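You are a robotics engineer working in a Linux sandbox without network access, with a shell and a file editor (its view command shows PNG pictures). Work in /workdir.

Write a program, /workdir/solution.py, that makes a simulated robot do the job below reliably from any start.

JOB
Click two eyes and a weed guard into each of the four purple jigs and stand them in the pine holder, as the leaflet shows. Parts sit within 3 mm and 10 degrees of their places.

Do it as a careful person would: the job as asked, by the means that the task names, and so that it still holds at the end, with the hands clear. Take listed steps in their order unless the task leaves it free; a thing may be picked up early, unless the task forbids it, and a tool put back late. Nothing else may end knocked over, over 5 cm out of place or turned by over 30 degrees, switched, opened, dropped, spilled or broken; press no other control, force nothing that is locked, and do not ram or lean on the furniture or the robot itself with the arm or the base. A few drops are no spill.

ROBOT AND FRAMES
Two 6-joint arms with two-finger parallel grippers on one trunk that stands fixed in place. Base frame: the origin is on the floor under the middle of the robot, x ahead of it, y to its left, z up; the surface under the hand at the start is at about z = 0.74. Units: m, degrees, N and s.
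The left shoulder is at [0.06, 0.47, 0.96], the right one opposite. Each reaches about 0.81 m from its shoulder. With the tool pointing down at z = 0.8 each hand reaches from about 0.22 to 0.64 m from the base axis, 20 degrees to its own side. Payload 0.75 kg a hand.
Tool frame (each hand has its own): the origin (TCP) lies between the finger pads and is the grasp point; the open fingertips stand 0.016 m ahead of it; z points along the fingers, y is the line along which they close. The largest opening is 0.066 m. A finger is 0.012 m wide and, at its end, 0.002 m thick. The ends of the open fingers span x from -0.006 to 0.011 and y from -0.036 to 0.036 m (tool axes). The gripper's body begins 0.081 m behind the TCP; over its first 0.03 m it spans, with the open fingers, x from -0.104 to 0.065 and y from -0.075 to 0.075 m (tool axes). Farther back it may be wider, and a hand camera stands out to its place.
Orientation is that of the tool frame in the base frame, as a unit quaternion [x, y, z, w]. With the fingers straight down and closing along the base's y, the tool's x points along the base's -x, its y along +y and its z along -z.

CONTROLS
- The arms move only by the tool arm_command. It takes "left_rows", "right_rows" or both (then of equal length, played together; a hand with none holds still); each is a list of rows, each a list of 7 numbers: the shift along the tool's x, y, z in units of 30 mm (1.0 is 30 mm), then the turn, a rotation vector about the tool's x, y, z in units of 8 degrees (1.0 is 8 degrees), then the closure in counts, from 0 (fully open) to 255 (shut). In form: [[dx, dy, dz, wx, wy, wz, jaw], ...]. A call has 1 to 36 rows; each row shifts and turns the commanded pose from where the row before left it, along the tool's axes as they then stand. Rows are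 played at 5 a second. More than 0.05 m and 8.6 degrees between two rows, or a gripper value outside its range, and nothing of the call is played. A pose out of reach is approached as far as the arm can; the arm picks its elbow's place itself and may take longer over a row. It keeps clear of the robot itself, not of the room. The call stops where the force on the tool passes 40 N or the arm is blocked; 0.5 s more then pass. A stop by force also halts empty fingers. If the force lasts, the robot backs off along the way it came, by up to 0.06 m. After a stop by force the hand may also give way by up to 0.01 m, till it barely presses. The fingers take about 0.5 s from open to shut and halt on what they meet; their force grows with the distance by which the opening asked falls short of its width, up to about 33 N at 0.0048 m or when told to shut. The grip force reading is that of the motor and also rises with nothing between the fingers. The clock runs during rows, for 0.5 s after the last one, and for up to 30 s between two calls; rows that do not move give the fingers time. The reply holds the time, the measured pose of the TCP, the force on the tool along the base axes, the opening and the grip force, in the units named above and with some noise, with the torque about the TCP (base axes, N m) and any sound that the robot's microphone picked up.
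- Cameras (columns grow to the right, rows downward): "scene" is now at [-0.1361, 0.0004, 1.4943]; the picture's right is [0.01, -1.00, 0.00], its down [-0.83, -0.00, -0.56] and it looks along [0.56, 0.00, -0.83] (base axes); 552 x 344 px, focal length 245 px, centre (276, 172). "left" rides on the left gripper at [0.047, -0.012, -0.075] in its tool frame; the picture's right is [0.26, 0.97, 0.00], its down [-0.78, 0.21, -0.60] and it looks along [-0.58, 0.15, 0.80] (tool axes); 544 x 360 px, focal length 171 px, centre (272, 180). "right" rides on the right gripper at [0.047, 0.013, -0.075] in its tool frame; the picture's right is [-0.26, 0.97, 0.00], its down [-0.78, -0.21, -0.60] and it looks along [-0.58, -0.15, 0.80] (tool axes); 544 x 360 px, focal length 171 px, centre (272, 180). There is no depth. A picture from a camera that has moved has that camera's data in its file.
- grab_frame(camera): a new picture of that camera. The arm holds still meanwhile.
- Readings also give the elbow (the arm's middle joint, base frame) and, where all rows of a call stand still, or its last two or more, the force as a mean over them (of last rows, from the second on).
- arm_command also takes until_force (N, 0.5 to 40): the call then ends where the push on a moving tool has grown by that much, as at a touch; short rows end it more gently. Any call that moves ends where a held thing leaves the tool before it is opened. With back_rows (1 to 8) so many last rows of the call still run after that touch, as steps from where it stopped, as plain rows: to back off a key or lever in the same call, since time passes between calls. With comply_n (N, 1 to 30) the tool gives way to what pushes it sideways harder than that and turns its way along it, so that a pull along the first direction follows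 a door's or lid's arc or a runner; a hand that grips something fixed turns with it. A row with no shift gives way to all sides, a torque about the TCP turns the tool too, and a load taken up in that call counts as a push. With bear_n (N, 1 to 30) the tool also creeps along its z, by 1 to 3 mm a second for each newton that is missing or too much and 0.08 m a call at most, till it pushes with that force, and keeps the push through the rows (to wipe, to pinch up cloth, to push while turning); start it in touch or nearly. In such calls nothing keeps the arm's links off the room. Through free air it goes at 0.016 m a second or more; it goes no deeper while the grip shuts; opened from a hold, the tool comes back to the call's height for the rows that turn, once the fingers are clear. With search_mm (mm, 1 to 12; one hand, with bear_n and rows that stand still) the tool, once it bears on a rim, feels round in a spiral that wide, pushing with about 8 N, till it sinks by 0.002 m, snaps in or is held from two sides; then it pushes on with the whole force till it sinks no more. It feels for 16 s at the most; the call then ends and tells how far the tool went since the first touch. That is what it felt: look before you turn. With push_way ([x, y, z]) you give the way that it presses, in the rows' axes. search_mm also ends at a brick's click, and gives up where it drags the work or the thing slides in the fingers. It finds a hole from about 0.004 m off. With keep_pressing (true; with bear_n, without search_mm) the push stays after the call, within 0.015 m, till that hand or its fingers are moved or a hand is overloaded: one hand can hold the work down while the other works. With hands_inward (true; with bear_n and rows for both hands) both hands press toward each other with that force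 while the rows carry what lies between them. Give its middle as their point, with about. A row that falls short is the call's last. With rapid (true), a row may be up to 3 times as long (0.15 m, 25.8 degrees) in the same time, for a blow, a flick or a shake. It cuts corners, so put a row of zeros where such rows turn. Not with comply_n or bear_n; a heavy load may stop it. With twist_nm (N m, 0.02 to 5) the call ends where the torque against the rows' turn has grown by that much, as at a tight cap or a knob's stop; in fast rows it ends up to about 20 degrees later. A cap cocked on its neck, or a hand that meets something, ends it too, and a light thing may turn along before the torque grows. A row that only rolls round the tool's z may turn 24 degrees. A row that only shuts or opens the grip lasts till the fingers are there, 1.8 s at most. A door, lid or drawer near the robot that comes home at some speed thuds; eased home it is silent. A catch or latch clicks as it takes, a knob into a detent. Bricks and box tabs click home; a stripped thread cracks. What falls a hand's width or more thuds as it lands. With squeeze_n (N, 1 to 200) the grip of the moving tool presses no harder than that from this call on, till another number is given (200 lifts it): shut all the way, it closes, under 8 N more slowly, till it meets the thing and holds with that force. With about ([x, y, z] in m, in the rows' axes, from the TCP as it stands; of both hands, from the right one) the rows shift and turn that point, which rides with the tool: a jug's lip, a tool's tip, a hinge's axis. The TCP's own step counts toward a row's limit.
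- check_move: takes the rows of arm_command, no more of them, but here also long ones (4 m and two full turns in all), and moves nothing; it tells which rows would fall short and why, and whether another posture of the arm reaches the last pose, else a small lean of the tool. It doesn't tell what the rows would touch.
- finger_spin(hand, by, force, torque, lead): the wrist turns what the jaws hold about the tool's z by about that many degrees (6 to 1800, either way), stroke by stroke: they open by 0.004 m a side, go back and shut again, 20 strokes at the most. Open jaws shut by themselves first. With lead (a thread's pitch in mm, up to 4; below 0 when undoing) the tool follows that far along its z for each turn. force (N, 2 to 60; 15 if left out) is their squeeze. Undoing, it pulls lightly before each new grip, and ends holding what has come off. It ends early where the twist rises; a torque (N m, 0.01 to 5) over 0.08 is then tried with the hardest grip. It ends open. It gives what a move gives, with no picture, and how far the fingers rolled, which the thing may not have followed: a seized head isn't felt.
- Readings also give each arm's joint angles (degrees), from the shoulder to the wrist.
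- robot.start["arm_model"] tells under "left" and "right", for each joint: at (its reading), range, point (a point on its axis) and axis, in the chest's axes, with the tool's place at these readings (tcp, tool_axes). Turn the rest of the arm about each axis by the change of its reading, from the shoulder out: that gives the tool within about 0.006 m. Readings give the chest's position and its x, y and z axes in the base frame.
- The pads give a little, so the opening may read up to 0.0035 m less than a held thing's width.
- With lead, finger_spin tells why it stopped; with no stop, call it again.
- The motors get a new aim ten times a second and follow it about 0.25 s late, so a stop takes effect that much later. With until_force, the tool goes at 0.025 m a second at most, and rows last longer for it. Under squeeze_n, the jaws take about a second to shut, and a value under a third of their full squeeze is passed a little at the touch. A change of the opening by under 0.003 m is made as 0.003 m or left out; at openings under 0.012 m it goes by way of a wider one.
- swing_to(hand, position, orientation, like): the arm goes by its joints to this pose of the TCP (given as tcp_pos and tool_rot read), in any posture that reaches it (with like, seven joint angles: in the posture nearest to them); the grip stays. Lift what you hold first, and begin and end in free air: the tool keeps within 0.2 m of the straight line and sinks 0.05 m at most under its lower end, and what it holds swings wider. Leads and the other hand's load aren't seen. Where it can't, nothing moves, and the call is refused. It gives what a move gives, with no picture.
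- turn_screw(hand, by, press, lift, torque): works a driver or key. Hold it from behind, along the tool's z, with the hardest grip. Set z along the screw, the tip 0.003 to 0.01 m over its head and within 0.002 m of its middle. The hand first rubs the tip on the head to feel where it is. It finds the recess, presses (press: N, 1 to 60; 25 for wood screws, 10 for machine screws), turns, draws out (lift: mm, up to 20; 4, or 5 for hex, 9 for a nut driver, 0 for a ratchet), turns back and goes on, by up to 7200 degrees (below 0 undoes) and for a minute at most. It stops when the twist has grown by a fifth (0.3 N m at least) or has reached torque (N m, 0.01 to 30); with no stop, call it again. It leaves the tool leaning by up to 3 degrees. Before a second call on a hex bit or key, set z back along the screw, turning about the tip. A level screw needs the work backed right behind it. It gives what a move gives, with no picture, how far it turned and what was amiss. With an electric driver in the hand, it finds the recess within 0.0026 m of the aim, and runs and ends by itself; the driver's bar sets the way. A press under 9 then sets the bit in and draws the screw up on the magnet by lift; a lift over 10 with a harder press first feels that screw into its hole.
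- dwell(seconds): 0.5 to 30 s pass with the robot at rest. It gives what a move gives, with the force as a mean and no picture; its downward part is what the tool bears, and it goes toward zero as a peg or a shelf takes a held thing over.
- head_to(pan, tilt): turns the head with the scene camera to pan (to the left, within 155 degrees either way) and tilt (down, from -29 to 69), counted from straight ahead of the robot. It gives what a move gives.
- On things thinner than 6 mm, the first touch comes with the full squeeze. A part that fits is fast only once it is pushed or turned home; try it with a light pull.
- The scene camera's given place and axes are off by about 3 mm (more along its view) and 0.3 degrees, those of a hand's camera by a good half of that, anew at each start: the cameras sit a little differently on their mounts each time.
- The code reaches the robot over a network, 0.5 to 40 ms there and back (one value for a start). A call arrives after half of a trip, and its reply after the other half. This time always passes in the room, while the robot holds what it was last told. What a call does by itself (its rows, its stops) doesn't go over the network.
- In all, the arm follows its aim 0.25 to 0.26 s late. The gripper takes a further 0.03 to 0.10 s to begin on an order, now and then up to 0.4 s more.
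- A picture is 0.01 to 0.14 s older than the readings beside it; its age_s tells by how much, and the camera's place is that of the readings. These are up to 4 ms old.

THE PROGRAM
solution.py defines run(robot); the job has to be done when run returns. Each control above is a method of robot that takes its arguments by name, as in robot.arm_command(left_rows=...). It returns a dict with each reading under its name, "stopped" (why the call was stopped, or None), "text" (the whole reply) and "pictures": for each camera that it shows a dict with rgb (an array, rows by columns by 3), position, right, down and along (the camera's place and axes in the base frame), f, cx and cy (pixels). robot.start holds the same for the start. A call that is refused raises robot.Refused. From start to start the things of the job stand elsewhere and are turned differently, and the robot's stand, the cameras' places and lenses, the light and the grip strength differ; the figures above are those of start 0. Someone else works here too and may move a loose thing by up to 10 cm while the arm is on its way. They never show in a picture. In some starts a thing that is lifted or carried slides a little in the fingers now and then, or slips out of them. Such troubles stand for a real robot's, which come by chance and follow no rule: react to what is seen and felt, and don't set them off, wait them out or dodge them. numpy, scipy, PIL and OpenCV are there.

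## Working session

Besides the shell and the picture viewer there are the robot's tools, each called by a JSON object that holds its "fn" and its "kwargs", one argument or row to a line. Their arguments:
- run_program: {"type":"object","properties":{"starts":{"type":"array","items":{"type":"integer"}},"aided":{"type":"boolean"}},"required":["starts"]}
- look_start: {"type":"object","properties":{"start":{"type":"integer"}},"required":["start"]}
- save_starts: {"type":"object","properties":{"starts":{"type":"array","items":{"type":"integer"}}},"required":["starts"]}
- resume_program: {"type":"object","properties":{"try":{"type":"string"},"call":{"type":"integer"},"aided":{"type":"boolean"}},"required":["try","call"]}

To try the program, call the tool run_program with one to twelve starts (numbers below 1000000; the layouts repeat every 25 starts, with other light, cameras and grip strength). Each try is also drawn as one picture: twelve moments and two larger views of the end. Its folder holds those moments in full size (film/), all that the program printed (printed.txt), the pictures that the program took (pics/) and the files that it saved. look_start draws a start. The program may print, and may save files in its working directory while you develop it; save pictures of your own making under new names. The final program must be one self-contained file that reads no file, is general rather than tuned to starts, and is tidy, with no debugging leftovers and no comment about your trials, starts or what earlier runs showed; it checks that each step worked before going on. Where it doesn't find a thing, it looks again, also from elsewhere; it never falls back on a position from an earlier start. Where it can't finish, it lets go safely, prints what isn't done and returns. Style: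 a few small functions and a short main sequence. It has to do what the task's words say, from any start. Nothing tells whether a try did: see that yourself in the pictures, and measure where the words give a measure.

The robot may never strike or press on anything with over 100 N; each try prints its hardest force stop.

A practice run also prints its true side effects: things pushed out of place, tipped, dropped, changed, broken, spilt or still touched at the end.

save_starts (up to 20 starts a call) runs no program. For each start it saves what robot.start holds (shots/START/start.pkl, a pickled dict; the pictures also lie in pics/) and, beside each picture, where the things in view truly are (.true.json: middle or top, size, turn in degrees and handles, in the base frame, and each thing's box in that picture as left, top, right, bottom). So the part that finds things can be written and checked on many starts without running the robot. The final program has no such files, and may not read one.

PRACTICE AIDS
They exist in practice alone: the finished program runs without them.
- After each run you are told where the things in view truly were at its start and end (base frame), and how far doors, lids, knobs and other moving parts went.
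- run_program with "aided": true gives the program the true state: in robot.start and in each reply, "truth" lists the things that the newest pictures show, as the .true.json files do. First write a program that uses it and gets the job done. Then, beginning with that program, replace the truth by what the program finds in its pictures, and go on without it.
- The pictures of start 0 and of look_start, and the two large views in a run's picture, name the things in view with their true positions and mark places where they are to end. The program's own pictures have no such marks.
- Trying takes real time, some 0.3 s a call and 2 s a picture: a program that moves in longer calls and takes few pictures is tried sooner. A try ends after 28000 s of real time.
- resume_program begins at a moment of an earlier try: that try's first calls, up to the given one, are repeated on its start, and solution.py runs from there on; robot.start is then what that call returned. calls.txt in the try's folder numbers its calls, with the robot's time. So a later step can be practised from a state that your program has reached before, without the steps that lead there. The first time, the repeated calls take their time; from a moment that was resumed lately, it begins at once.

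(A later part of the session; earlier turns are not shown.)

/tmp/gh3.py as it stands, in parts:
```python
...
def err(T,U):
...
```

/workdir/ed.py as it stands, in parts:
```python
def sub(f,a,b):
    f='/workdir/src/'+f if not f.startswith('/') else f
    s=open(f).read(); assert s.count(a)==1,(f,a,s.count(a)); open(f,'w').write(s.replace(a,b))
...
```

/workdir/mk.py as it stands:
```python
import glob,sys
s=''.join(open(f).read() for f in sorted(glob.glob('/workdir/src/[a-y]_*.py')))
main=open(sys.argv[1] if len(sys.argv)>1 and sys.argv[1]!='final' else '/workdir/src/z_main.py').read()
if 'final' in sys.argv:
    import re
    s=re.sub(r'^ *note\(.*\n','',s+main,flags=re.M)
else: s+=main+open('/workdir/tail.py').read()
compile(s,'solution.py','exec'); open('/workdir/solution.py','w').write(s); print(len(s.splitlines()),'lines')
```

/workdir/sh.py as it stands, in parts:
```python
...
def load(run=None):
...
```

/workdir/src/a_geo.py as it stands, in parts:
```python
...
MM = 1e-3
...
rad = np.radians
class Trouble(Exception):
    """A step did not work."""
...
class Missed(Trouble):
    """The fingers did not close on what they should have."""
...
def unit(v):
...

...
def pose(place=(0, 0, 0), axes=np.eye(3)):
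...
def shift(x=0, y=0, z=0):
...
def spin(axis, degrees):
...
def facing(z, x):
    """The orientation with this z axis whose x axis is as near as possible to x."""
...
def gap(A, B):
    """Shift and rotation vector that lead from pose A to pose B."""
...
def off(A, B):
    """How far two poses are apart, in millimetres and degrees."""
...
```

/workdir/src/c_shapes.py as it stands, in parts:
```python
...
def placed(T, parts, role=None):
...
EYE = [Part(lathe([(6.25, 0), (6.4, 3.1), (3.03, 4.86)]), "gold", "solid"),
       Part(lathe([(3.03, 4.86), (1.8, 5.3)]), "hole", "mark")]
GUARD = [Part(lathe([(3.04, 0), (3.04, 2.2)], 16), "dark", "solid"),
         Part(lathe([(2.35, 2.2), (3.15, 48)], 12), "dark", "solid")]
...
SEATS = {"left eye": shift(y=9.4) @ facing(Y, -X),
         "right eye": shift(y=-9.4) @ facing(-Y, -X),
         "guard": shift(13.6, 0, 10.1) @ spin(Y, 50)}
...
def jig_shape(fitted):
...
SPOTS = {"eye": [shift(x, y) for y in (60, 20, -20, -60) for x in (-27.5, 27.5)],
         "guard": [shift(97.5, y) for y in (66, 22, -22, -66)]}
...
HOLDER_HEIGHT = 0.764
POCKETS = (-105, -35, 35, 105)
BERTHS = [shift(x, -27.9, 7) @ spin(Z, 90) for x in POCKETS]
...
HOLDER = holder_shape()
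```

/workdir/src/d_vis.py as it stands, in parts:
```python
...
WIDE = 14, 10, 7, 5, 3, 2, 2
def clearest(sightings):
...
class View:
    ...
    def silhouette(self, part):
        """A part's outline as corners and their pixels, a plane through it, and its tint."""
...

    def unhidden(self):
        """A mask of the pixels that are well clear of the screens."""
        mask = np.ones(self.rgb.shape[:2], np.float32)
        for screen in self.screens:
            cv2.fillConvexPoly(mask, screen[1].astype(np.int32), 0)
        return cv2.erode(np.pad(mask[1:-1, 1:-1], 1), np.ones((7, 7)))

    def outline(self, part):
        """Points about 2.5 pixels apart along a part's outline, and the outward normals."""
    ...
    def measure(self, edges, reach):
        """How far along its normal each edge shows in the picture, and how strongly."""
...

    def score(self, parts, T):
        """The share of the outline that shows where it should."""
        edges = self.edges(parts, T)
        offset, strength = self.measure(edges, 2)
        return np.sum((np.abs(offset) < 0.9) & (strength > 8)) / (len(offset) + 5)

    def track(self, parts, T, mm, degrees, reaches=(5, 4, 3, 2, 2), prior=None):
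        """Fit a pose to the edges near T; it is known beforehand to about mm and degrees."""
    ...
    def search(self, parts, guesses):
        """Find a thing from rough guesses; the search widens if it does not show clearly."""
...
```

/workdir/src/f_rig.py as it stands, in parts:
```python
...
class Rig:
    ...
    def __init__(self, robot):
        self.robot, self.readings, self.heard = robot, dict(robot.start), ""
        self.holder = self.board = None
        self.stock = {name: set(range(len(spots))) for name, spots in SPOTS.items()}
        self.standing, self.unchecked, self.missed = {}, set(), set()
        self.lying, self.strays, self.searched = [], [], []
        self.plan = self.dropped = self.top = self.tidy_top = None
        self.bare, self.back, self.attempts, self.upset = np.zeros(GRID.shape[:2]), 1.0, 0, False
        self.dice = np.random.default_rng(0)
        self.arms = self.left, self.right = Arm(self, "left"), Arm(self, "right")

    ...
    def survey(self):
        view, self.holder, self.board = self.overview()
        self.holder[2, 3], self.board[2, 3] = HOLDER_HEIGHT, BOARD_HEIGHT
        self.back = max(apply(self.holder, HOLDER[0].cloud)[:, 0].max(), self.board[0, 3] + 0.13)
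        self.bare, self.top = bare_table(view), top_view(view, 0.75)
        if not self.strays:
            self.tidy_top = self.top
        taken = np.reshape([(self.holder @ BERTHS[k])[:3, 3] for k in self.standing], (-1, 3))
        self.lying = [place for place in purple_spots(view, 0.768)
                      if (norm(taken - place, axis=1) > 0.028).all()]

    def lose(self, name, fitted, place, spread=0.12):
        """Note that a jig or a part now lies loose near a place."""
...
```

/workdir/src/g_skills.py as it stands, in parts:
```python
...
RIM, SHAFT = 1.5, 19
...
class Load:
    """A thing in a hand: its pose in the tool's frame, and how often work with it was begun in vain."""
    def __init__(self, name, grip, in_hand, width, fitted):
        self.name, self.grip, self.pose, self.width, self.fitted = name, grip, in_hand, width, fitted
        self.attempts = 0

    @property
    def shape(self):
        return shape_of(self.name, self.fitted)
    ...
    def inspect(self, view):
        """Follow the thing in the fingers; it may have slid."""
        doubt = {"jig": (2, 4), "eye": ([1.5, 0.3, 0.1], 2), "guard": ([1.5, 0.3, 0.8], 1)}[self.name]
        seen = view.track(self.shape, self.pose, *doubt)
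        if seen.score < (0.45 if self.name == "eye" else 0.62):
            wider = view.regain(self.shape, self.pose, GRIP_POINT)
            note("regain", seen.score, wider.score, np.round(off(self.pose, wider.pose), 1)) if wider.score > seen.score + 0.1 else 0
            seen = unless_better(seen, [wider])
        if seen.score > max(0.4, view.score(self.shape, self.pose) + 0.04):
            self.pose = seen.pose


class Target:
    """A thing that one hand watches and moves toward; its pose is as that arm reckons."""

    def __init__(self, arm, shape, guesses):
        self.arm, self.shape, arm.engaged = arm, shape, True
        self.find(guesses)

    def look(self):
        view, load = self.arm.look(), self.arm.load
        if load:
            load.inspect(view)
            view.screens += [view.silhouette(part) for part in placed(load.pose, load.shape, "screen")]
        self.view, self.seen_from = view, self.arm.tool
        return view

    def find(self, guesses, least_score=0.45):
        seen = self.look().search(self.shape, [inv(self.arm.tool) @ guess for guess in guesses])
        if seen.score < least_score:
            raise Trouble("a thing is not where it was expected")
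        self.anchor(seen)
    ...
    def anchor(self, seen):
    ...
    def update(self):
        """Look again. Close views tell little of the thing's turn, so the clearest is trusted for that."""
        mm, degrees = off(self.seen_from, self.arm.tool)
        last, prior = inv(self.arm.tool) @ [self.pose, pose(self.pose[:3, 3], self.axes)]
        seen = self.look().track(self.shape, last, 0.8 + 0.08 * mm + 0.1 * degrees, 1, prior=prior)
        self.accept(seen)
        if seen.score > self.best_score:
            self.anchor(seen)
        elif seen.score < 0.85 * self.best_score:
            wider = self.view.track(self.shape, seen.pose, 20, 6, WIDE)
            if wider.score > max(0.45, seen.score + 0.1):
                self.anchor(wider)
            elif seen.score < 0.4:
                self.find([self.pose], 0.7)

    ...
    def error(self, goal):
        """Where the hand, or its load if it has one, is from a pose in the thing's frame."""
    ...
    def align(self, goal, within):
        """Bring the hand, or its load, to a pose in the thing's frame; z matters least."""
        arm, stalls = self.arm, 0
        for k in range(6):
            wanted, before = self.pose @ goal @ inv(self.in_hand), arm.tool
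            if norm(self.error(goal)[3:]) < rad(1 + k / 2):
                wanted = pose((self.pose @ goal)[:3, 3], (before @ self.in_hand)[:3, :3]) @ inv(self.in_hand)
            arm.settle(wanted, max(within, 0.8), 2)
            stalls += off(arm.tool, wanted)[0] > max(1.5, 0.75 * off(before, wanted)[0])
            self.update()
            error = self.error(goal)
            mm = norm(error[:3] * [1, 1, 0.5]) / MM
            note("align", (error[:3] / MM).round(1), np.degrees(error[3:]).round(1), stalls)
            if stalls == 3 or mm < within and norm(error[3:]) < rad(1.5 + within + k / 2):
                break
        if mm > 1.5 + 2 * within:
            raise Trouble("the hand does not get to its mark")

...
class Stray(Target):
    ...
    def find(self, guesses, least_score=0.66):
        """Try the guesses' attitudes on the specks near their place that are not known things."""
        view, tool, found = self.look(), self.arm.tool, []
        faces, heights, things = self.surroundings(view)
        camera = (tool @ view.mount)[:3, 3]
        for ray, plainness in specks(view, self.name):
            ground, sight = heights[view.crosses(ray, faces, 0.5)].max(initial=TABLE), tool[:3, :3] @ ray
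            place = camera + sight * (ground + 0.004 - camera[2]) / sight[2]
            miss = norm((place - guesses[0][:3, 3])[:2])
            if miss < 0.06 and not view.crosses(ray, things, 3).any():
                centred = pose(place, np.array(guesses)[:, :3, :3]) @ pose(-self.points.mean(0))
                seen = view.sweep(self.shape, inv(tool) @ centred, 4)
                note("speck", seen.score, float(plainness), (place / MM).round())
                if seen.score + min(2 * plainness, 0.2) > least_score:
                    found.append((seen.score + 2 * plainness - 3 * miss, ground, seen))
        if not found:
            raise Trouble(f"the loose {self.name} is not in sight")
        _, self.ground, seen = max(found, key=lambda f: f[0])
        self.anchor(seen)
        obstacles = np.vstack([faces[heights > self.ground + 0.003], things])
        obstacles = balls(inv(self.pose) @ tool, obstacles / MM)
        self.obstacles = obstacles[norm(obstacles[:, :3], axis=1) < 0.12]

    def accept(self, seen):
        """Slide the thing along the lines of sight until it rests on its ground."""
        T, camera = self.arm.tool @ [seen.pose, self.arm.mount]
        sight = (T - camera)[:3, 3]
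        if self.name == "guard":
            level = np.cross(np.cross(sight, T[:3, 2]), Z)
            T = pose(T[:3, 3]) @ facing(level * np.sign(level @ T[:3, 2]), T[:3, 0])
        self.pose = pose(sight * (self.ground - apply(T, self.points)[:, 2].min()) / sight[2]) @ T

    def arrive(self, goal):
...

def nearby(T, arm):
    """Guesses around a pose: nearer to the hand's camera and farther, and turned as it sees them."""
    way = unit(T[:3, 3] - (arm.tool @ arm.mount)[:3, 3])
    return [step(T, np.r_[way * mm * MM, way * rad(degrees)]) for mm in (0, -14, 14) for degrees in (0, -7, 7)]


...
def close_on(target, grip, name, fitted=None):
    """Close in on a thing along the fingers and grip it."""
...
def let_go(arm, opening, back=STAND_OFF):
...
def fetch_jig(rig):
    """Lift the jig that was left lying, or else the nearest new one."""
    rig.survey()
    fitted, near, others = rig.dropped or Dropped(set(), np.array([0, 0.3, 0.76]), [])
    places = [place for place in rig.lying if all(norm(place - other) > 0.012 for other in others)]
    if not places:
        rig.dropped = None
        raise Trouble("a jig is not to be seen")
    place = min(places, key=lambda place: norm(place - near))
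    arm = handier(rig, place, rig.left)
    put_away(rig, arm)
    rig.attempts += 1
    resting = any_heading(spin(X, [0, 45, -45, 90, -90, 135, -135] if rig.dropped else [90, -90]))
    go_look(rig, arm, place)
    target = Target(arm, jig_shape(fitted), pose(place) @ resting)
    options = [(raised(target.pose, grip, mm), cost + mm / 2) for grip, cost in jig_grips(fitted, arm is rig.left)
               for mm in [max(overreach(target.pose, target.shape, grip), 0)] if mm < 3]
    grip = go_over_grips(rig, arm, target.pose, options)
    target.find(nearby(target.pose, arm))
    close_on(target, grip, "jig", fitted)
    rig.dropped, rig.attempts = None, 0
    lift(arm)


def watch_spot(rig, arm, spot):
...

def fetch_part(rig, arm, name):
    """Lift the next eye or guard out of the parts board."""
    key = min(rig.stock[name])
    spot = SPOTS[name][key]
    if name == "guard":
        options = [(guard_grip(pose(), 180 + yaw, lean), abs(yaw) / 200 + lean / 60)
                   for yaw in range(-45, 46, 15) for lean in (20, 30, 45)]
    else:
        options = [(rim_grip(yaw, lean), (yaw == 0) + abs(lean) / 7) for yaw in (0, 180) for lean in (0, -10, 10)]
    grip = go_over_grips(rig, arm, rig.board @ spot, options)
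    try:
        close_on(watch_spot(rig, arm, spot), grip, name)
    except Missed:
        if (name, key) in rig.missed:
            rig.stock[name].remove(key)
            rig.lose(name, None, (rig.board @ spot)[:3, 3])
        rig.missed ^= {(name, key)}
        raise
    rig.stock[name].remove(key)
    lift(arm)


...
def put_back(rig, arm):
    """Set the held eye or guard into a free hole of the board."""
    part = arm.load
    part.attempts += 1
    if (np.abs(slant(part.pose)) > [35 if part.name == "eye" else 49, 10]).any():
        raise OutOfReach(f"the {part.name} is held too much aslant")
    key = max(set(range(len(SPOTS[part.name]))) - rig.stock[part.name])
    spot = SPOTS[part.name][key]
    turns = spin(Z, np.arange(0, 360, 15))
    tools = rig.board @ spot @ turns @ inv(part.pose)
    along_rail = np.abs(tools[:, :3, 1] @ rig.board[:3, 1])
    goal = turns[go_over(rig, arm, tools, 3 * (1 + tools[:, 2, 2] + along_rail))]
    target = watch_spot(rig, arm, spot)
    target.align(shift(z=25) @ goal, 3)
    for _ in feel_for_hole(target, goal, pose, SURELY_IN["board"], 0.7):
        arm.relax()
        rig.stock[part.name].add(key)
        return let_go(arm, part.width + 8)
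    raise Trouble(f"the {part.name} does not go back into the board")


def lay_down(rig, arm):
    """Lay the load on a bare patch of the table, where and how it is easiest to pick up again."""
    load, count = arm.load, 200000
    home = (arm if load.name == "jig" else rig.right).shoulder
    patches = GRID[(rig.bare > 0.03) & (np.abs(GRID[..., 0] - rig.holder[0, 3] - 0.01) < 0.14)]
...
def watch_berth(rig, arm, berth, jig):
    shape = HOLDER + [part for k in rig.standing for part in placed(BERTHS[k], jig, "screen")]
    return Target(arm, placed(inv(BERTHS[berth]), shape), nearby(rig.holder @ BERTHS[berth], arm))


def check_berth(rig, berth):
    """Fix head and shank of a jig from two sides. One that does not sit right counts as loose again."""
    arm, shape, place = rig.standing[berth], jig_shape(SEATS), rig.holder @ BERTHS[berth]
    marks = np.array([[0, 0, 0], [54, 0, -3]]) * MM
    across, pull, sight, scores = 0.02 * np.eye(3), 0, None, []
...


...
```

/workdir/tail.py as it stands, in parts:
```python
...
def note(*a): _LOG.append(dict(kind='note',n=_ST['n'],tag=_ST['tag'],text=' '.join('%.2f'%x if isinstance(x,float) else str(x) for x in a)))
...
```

```bash
cd /workdir && cat ed.py && cat > /tmp/e1.py <<'E'
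import sys; sys.path.insert(0,'/workdir')
from ed import *
sub('d_vis.py','''    def unhidden(self):''','''    def shades(self, parts, T):
        """The brightness of the pixels that lie well inside a thing's outline."""
        mask = np.zeros(self.rgb.shape[:2], np.uint8)
        for part in placed(T, parts):
            cv2.fillConvexPoly(mask, np.rint(16 * self.silhouette(part)[1]).astype(np.int32), 1, shift=4)
        return self.rgb[cv2.erode(mask, np.ones((3, 3))) > 0].max(1)

    def unhidden(self):''')
sub('d_vis.py','''    def score(self, parts, T):
        """The share of the outline that shows where it should."""
        edges = self.edges(parts, T)
        offset, strength = self.measure(edges, 2)
        return np.sum((np.abs(offset) < 0.9) & (strength > 8)) / (len(offset) + 5)
''','''    def hits(self, parts, T):
        """For each point of the outline, whether it shows where it should."""
        offset, strength = self.measure(self.edges(parts, T), 2)
        return (np.abs(offset) < 0.9) & (strength > 8)

    def score(self, parts, T):
        hits = self.hits(parts, T)
        return hits.sum() / (len(hits) + 5)
''')
sub('g_skills.py','''        self.attempts = 0

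    @property
    def shape(self):''','''        self.attempts, self.last_view = 0, None

    @property
    def shape(self):''')
sub('g_skills.py','''        doubt = {"jig": (2, 4), "eye": ([1.5, 0.3, 0.1], 2), "guard": ([1.5, 0.3, 0.8], 1)}[self.name]
        seen = view.track(self.shape, self.pose, *doubt)
''','''        if self.name == "guard":
            return self.inspect_guard(view)
        doubt = (2, 4) if self.name == "jig" else ([1.5, 0.3, 0.1], 2)
        seen = view.track(self.shape, self.pose, *doubt)
''')
sub('g_skills.py','''            self.pose = seen.pose

''','''            self.pose = seen.pose

    def inspect_guard(self, view):
        """It is black between dark fingers, so it is sought anew only once light shows where it was."""
        shape, T = self.shape, self.pose
        if self.last_view and np.sum(view.shades(shape, T) > self.last_view.shades(shape, T) + 35) <= 10:
            return

        def merit(seen):
            hits, shades = view.hits(shape, seen.pose), view.shades(shape, seen.pose)
            mm, degrees = off(T @ shift(z=SHAFT), seen.pose @ shift(z=SHAFT))
            return (1.5 * hits.sum() - 0.5 * len(hits) - 0.3 * np.sum(shades > np.median(shades) + 45)
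                    - 0.5 * mm - 0.25 * degrees)

        middle, axes = pose((T @ shift(z=SHAFT))[:3, 3] * [1, 0, 1]), facing(T[:3, 2] * [1, 0, 1], T[:3, 0])
        guesses = [middle @ spin(Y, lean) @ axes @ shift(z=slid - SHAFT)
                   for lean in (-10, 0, 10) for slid in (-8, -4, 0, 4, 8)]
        seen = max((view.track(shape, guess, [2, 0.2, 2], [1, 4, 1], (7, 5, 4, 3, 2, 2)) for guess in guesses), key=merit)
        note("guard", seen.score, np.round(off(T, seen.pose), 1), (seen.pose[:3, 3] / MM).round(1))
        self.pose, self.last_view = seen.pose, view

''')
sub('g_skills.py','''            wider = self.view.track(self.shape, seen.pose, 20, 6, WIDE)
''','''            sight = unit((seen.pose - self.view.mount)[:3, 3])
            wider = clearest(self.view.track(self.shape, shift(*mm * sight) @ seen.pose, 8, 4, WIDE[1:]) for mm in (-6, 6))
''')
sub('g_skills.py','''        for k in range(6):
            wanted, before''','''        for k in range(9):
            wanted, before''')
sub('g_skills.py','''            stalls += off(arm.tool, wanted)[0] > max(1.5, 0.75 * off(before, wanted)[0])
''','''            asked, left = (gap(T, wanted)[:3] for T in (before, arm.tool))
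            stalls += norm(left) > 1.5 * MM and left @ asked > 0.75 * asked @ asked
''')
sub('g_skills.py','''            if stalls == 3 or mm < within and norm(error[3:]) < rad(1.5 + within + k / 2):''','''            if stalls == 3 or mm < within + 0.6 * max(k - 4, 0) and norm(error[3:]) < rad(1.5 + within + k / 2):''')
sub('g_skills.py','''                if seen.score + min(2 * plainness, 0.2) > least_score:
''','''                goes_on = min(view.score(self.shape, seen.pose @ shift(z=mm)) for mm in (-24, 24)) > 0.75 * seen.score
                if seen.score + min(2 * plainness, 0.2) > least_score and not goes_on:
''')
sub('g_skills.py','''def nearby(T, arm):''','''class LooseJig(Target):
    """A jig that lies about, as against those that stand in the holder."""

    def find(self, guesses, least_score=0.45):
        view, tool, rig = self.look(), self.arm.tool, self.arm.rig
        for _ in BERTHS:
            seen = view.search(self.shape, inv(tool) @ guesses)
            if not any(np.less(off(tool @ seen.pose, rig.holder @ BERTHS[k]), (30, 20)).all() for k in rig.standing):
                break
            view.screens += [view.silhouette(part) for part in placed(seen.pose, self.shape, "screen")]
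        if seen.score < least_score:
            raise Trouble("the jig is not where it was expected")
        self.anchor(seen)


def nearby(T, arm):''')
sub('g_skills.py','target = Target(arm, jig_shape(fitted), pose(place) @ resting)','target = LooseJig(arm, jig_shape(fitted), pose(place) @ resting)')
sub('g_skills.py','''def fetch_part(rig, arm, name):''','''def shows_part(spot, name):
    """Whether the last look at a spot of the board showed an eye or guard standing in it."""
    return spot.view.track(EYE if name == "eye" else GUARD, inv(spot.arm.tool) @ spot.pose, 1, 3).score > 0.35


def write_off(rig, name, key):
    rig.stock[name].remove(key)
    rig.lose(name, None, (rig.board @ SPOTS[name][key])[:3, 3])


def fetch_part(rig, arm, name):''')
sub('g_skills.py','abs(yaw) / 200 + lean / 60)','abs(yaw) / 200 + abs(lean - 30) / 20)')
sub('g_skills.py','for lean in (20, 30, 45)]','for lean in (22, 30, 40)]')
sub('g_skills.py','''    try:
        close_on(watch_spot(rig, arm, spot), grip, name)
    except Missed:
        if (name, key) in rig.missed:
            rig.stock[name].remove(key)
            rig.lose(name, None, (rig.board @ spot)[:3, 3])
        rig.missed ^= {(name, key)}
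        raise
    rig.stock[name].remove(key)
''','''    target = watch_spot(rig, arm, spot)
    try:
        if not shows_part(target, name):
            raise Missed(f"the {name} is not in its hole")
        close_on(target, grip, name)
    except Missed:
        if rig.missed:
            write_off(rig, name, key)
        rig.missed = not rig.missed
        raise
    rig.stock[name].remove(key)
    rig.missed = False
''')
sub('f_rig.py','self.standing, self.unchecked, self.missed = {}, set(), set()','self.standing, self.unchecked, self.missed = {}, set(), False')
sub('f_rig.py','        if not self.strays:\n','        if not (self.strays or self.missed):\n')
sub('g_skills.py','''        rig.stock[part.name].add(key)
        return let_go(arm, part.width + 8)
''','''        rig.stock[part.name].add(key)
        let_go(arm, part.width + 8)
        if shows_part(watch_spot(rig, arm, spot), part.name):
            arm.engaged = False
            return
        write_off(rig, part.name, key)
        break
''')
sub('g_skills.py','''    shape = HOLDER + [part for k in rig.standing for part in placed(BERTHS[k], jig, "screen")]
    return Target(arm, placed(inv(BERTHS[berth]), shape), nearby(rig.holder @ BERTHS[berth], arm))
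''','''    """Find a berth. The pockets look alike, so the one nearest to where it is expected is favoured."""
    shape = HOLDER + [part for k in rig.standing for part in placed(BERTHS[k], jig, "screen")]
    expected = rig.holder @ BERTHS[berth]
    target = Target(arm, placed(inv(BERTHS[berth]), shape), nearby(expected, arm))
    pockets = round((inv(target.pose) @ expected)[1, 3] / (PITCH * MM))
    if pockets:
        seen = target.view.track(target.shape, inv(arm.tool) @ target.pose @ shift(y=pockets * PITCH), 3, 2)
        note("alias", pockets, target.best_score, seen.score)
        if seen.score > target.best_score - 0.15:
            target.anchor(seen)
    return target
''')
sub('c_shapes.py','POCKETS = (-105, -35, 35, 105)','PITCH = 70\nPOCKETS = [PITCH * k for k in (-1.5, -0.5, 0.5, 1.5)]')
sub('g_skills.py','''    arm, shape, place = rig.standing[berth], jig_shape(SEATS), rig.holder @ BERTHS[berth]
''','''    rig.survey()
    arm, shape, place = rig.standing[berth], jig_shape(SEATS), rig.holder @ BERTHS[berth]
''')
E
python /tmp/e1.py && python mk.py && cat > /tmp/gh5.py <<'E'
import sys; sys.path.insert(0,'/tmp')
from gh3 import *
import dev
rng=np.random.default_rng(0); E=[]; N=[]
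dev.note=lambda *a:None
for h in H:
    L=Load('guard',None,h['looks'][0]['T0'],4.5,None); v=view(h['looks'][0]); L.inspect(v); T=L.pose
    s='%s %d lift %s %.2f vs old %s'%(h['run'][-3:],h['looks'][0]['n'],(T[:3,3]*1e3).round(1),v.score(G,T),np.round(err(h['looks'][0]['T'],T),1)); show=max(err(h['looks'][0]['T'],T)[:2])>1.2
    for k in h['looks'][1:14]:
        P=L.pose; L.inspect(view(k))
        if L.pose is not P: s+=' | %d%s %s'%(k['n'],'p'*k['pressed'],np.round(err(T,L.pose),1)); show=True
    E.append(err(h['looks'][0]['T'],T))
    if show: print(s)
print(np.percentile(E,[50,90],axis=0))
E
python /tmp/gh5.py
```

```text
def sub(f,a,b):
    f='/workdir/src/'+f if not f.startswith('/') else f
    s=open(f).read(); assert s.count(a)==1,(f,a,s.count(a)); open(f,'w').write(s.replace(a,b))
def fn(f,name,new):
    """replace a top-level def/class or method by name"""
    import re
    f='/workdir/src/'+f; s=open(f).read()
    m=re.search(r'^( *)(def|class) '+name+r'\b.*?(?=\n\n+(?:(?!\1 )[ ]*[^ \n])|\Z)',s,flags=re.M|re.S); assert m,name
    s=s[:m.start()]+new.strip('\n')+(s[m.end():] or '\n\n\n'); open(f,'w').write(s)
1900 lines
209 614 lift [10.  -0.3 32.9] 0.86 vs old [0.9 2.  3. ] | 663p [2.6 4.  0.4]
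209 1092 lift [ 9.7 -0.1 30. ] 0.86 vs old [0.6 1.1 1.8] | 1096 [2.8 0.2 2. ] | 1127p [0.9 7.8 2.4]
211 1177 lift [ 9.3 -0.1 31.6] 0.86 vs old [1.  1.5 1.8]
217 682 lift [11.1  0.2 27.1] 0.80 vs old [0.9 1.4 2.2] | 686 [1.5 2.  1.2]
217 992 lift [10.1 -0.2 30.4] 0.72 vs old [1.4 1.6 3.8]
219 505 lift [ 9.7 -0.3 31.4] 0.85 vs old [0.9 1.3 1.4]
[[0.4 0.6 0.9]
 [0.8 1.2 2.1]]
```

```bash
cd /workdir && cat > /tmp/e2.py <<'E'
import sys; sys.path.insert(0,'/workdir')
from ed import *
sub('g_skills.py','''        seen = max((view.track(shape, guess, [2, 0.2, 2], [1, 4, 1], (7, 5, 4, 3, 2, 2)) for guess in guesses), key=merit)
''','''        seen = view.track(shape, T, [1.5, 0.3, 0.8], 1)
        other = max((view.track(shape, guess, [2, 0.2, 2], [1, 4, 1], WIDE[2:]) for guess in guesses), key=merit)
        seen = other if merit(other) > merit(seen) + MARGIN else seen
''')
E
python /tmp/e2.py; cat > /tmp/gh6.py <<'E'
import sys; sys.path.insert(0,'/tmp')
from gh3 import *
import dev
dev.note=lambda *a:None
res=pickle.load(open('/tmp/gh3.pkl','rb')); V=[view(h['looks'][i]) for h in H if h['looks'][0]['n']!=1092 for i in (1,3) for j in range(2)]
for dev.MARGIN in (0,3,6):
    E=[[],[],[]]
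    for r,v in zip(res,V):
        L=Load('guard',None,r['P'],4.5,None); L.inspect(v); E[r['j']].append(err(r['T'],L.pose))
    for h in H:
        L=Load('guard',None,h['looks'][0]['T0'],4.5,None); L.inspect(view(h['looks'][0])); E[2].append(err(h['looks'][0]['T'],L.pose))
    print(dev.MARGIN,[np.percentile(e,[50,90,100],axis=0).T[:2].round(1).tolist() for e in E])
E
time python /tmp/gh6.py
```

```text
0 [[[0.3, 0.8, 1.2], [0.3, 0.8, 1.6]], [[0.5, 1.3, 2.9], [0.7, 2.2, 3.1]], [[0.3, 0.9, 1.5], [0.5, 1.5, 2.2]]]
3 [[[0.2, 0.6, 1.0], [0.1, 0.6, 1.6]], [[0.5, 1.4, 2.9], [0.7, 2.0, 3.1]], [[0.0, 0.3, 1.2], [0.0, 0.5, 1.9]]]
6 [[[0.2, 0.5, 1.0], [0.1, 0.4, 1.1]], [[0.5, 1.5, 2.9], [0.7, 2.1, 3.2]], [[0.0, 0.0, 0.0], [0.0, 0.0, 0.0]]]
real	1m53.179s
user	1m52.250s
sys	0m1.112s
```

```bash
cd /workdir && sed -i 's/merit(seen) + MARGIN/merit(seen) + 5/' src/g_skills.py && cat > /tmp/chk.py <<'E'
import ast,builtins,symtable,sys,re
src=open('/workdir/solution.py').read(); top=symtable.symtable(src,'s','exec')
G={s.get_name() for s in top.get_symbols() if s.is_assigned() or s.is_imported() or s.is_namespace()}
used=set()
def walk(t):
    for s in t.get_symbols():
        if s.is_global() and s.is_referenced():
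            used.add(s.get_name())
            if s.get_name() not in G and not hasattr(builtins,s.get_name()): print('UNDEFINED',s.get_name(),t.get_name())
        if t.get_type()=='function' and s.is_local() and not s.is_referenced() and s.get_name() not in('_','self','.0'):
            if not any(s.get_name() in [x.get_name() for x in c.get_symbols() if x.is_free()] for c in t.get_children()): print('unused local',s.get_name(),t.get_name())
    for c in t.get_children(): walk(c)
walk(top); print('unused globals',G-used-{'run'})
for n in ast.walk(ast.parse(src)):
    if isinstance(n,ast.FunctionDef) and not n.name.startswith('__') and len(re.findall(r'\b'+n.name+r'\b',src))<2: print('unused def',n.name)
print('long lines',[i+1 for i,x in enumerate(src.splitlines()) if len(x)>120])
E
python mk.py final && python /tmp/chk.py; python mk.py; cp -r src old/src9
```

```text
1839 lines
unused local a lathe
unused local rim slab
unused local z paving
unused local ys paving
unused local T placed
unused local role placed
unused local opening fingers
unused local hiding edges
unused local i genexpr
unused local pivot regain
unused local taken survey
unused local middle inspect_guard
unused local axes inspect_guard
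unused local doubt surroundings
unused local way nearby
unused local by_head jig_grips
unused local others fetch_jig
unused local jig watch_berth
unused globals {'partial'}
unused def run
long lines [917, 1042, 1271, 1479]
1902 lines
```

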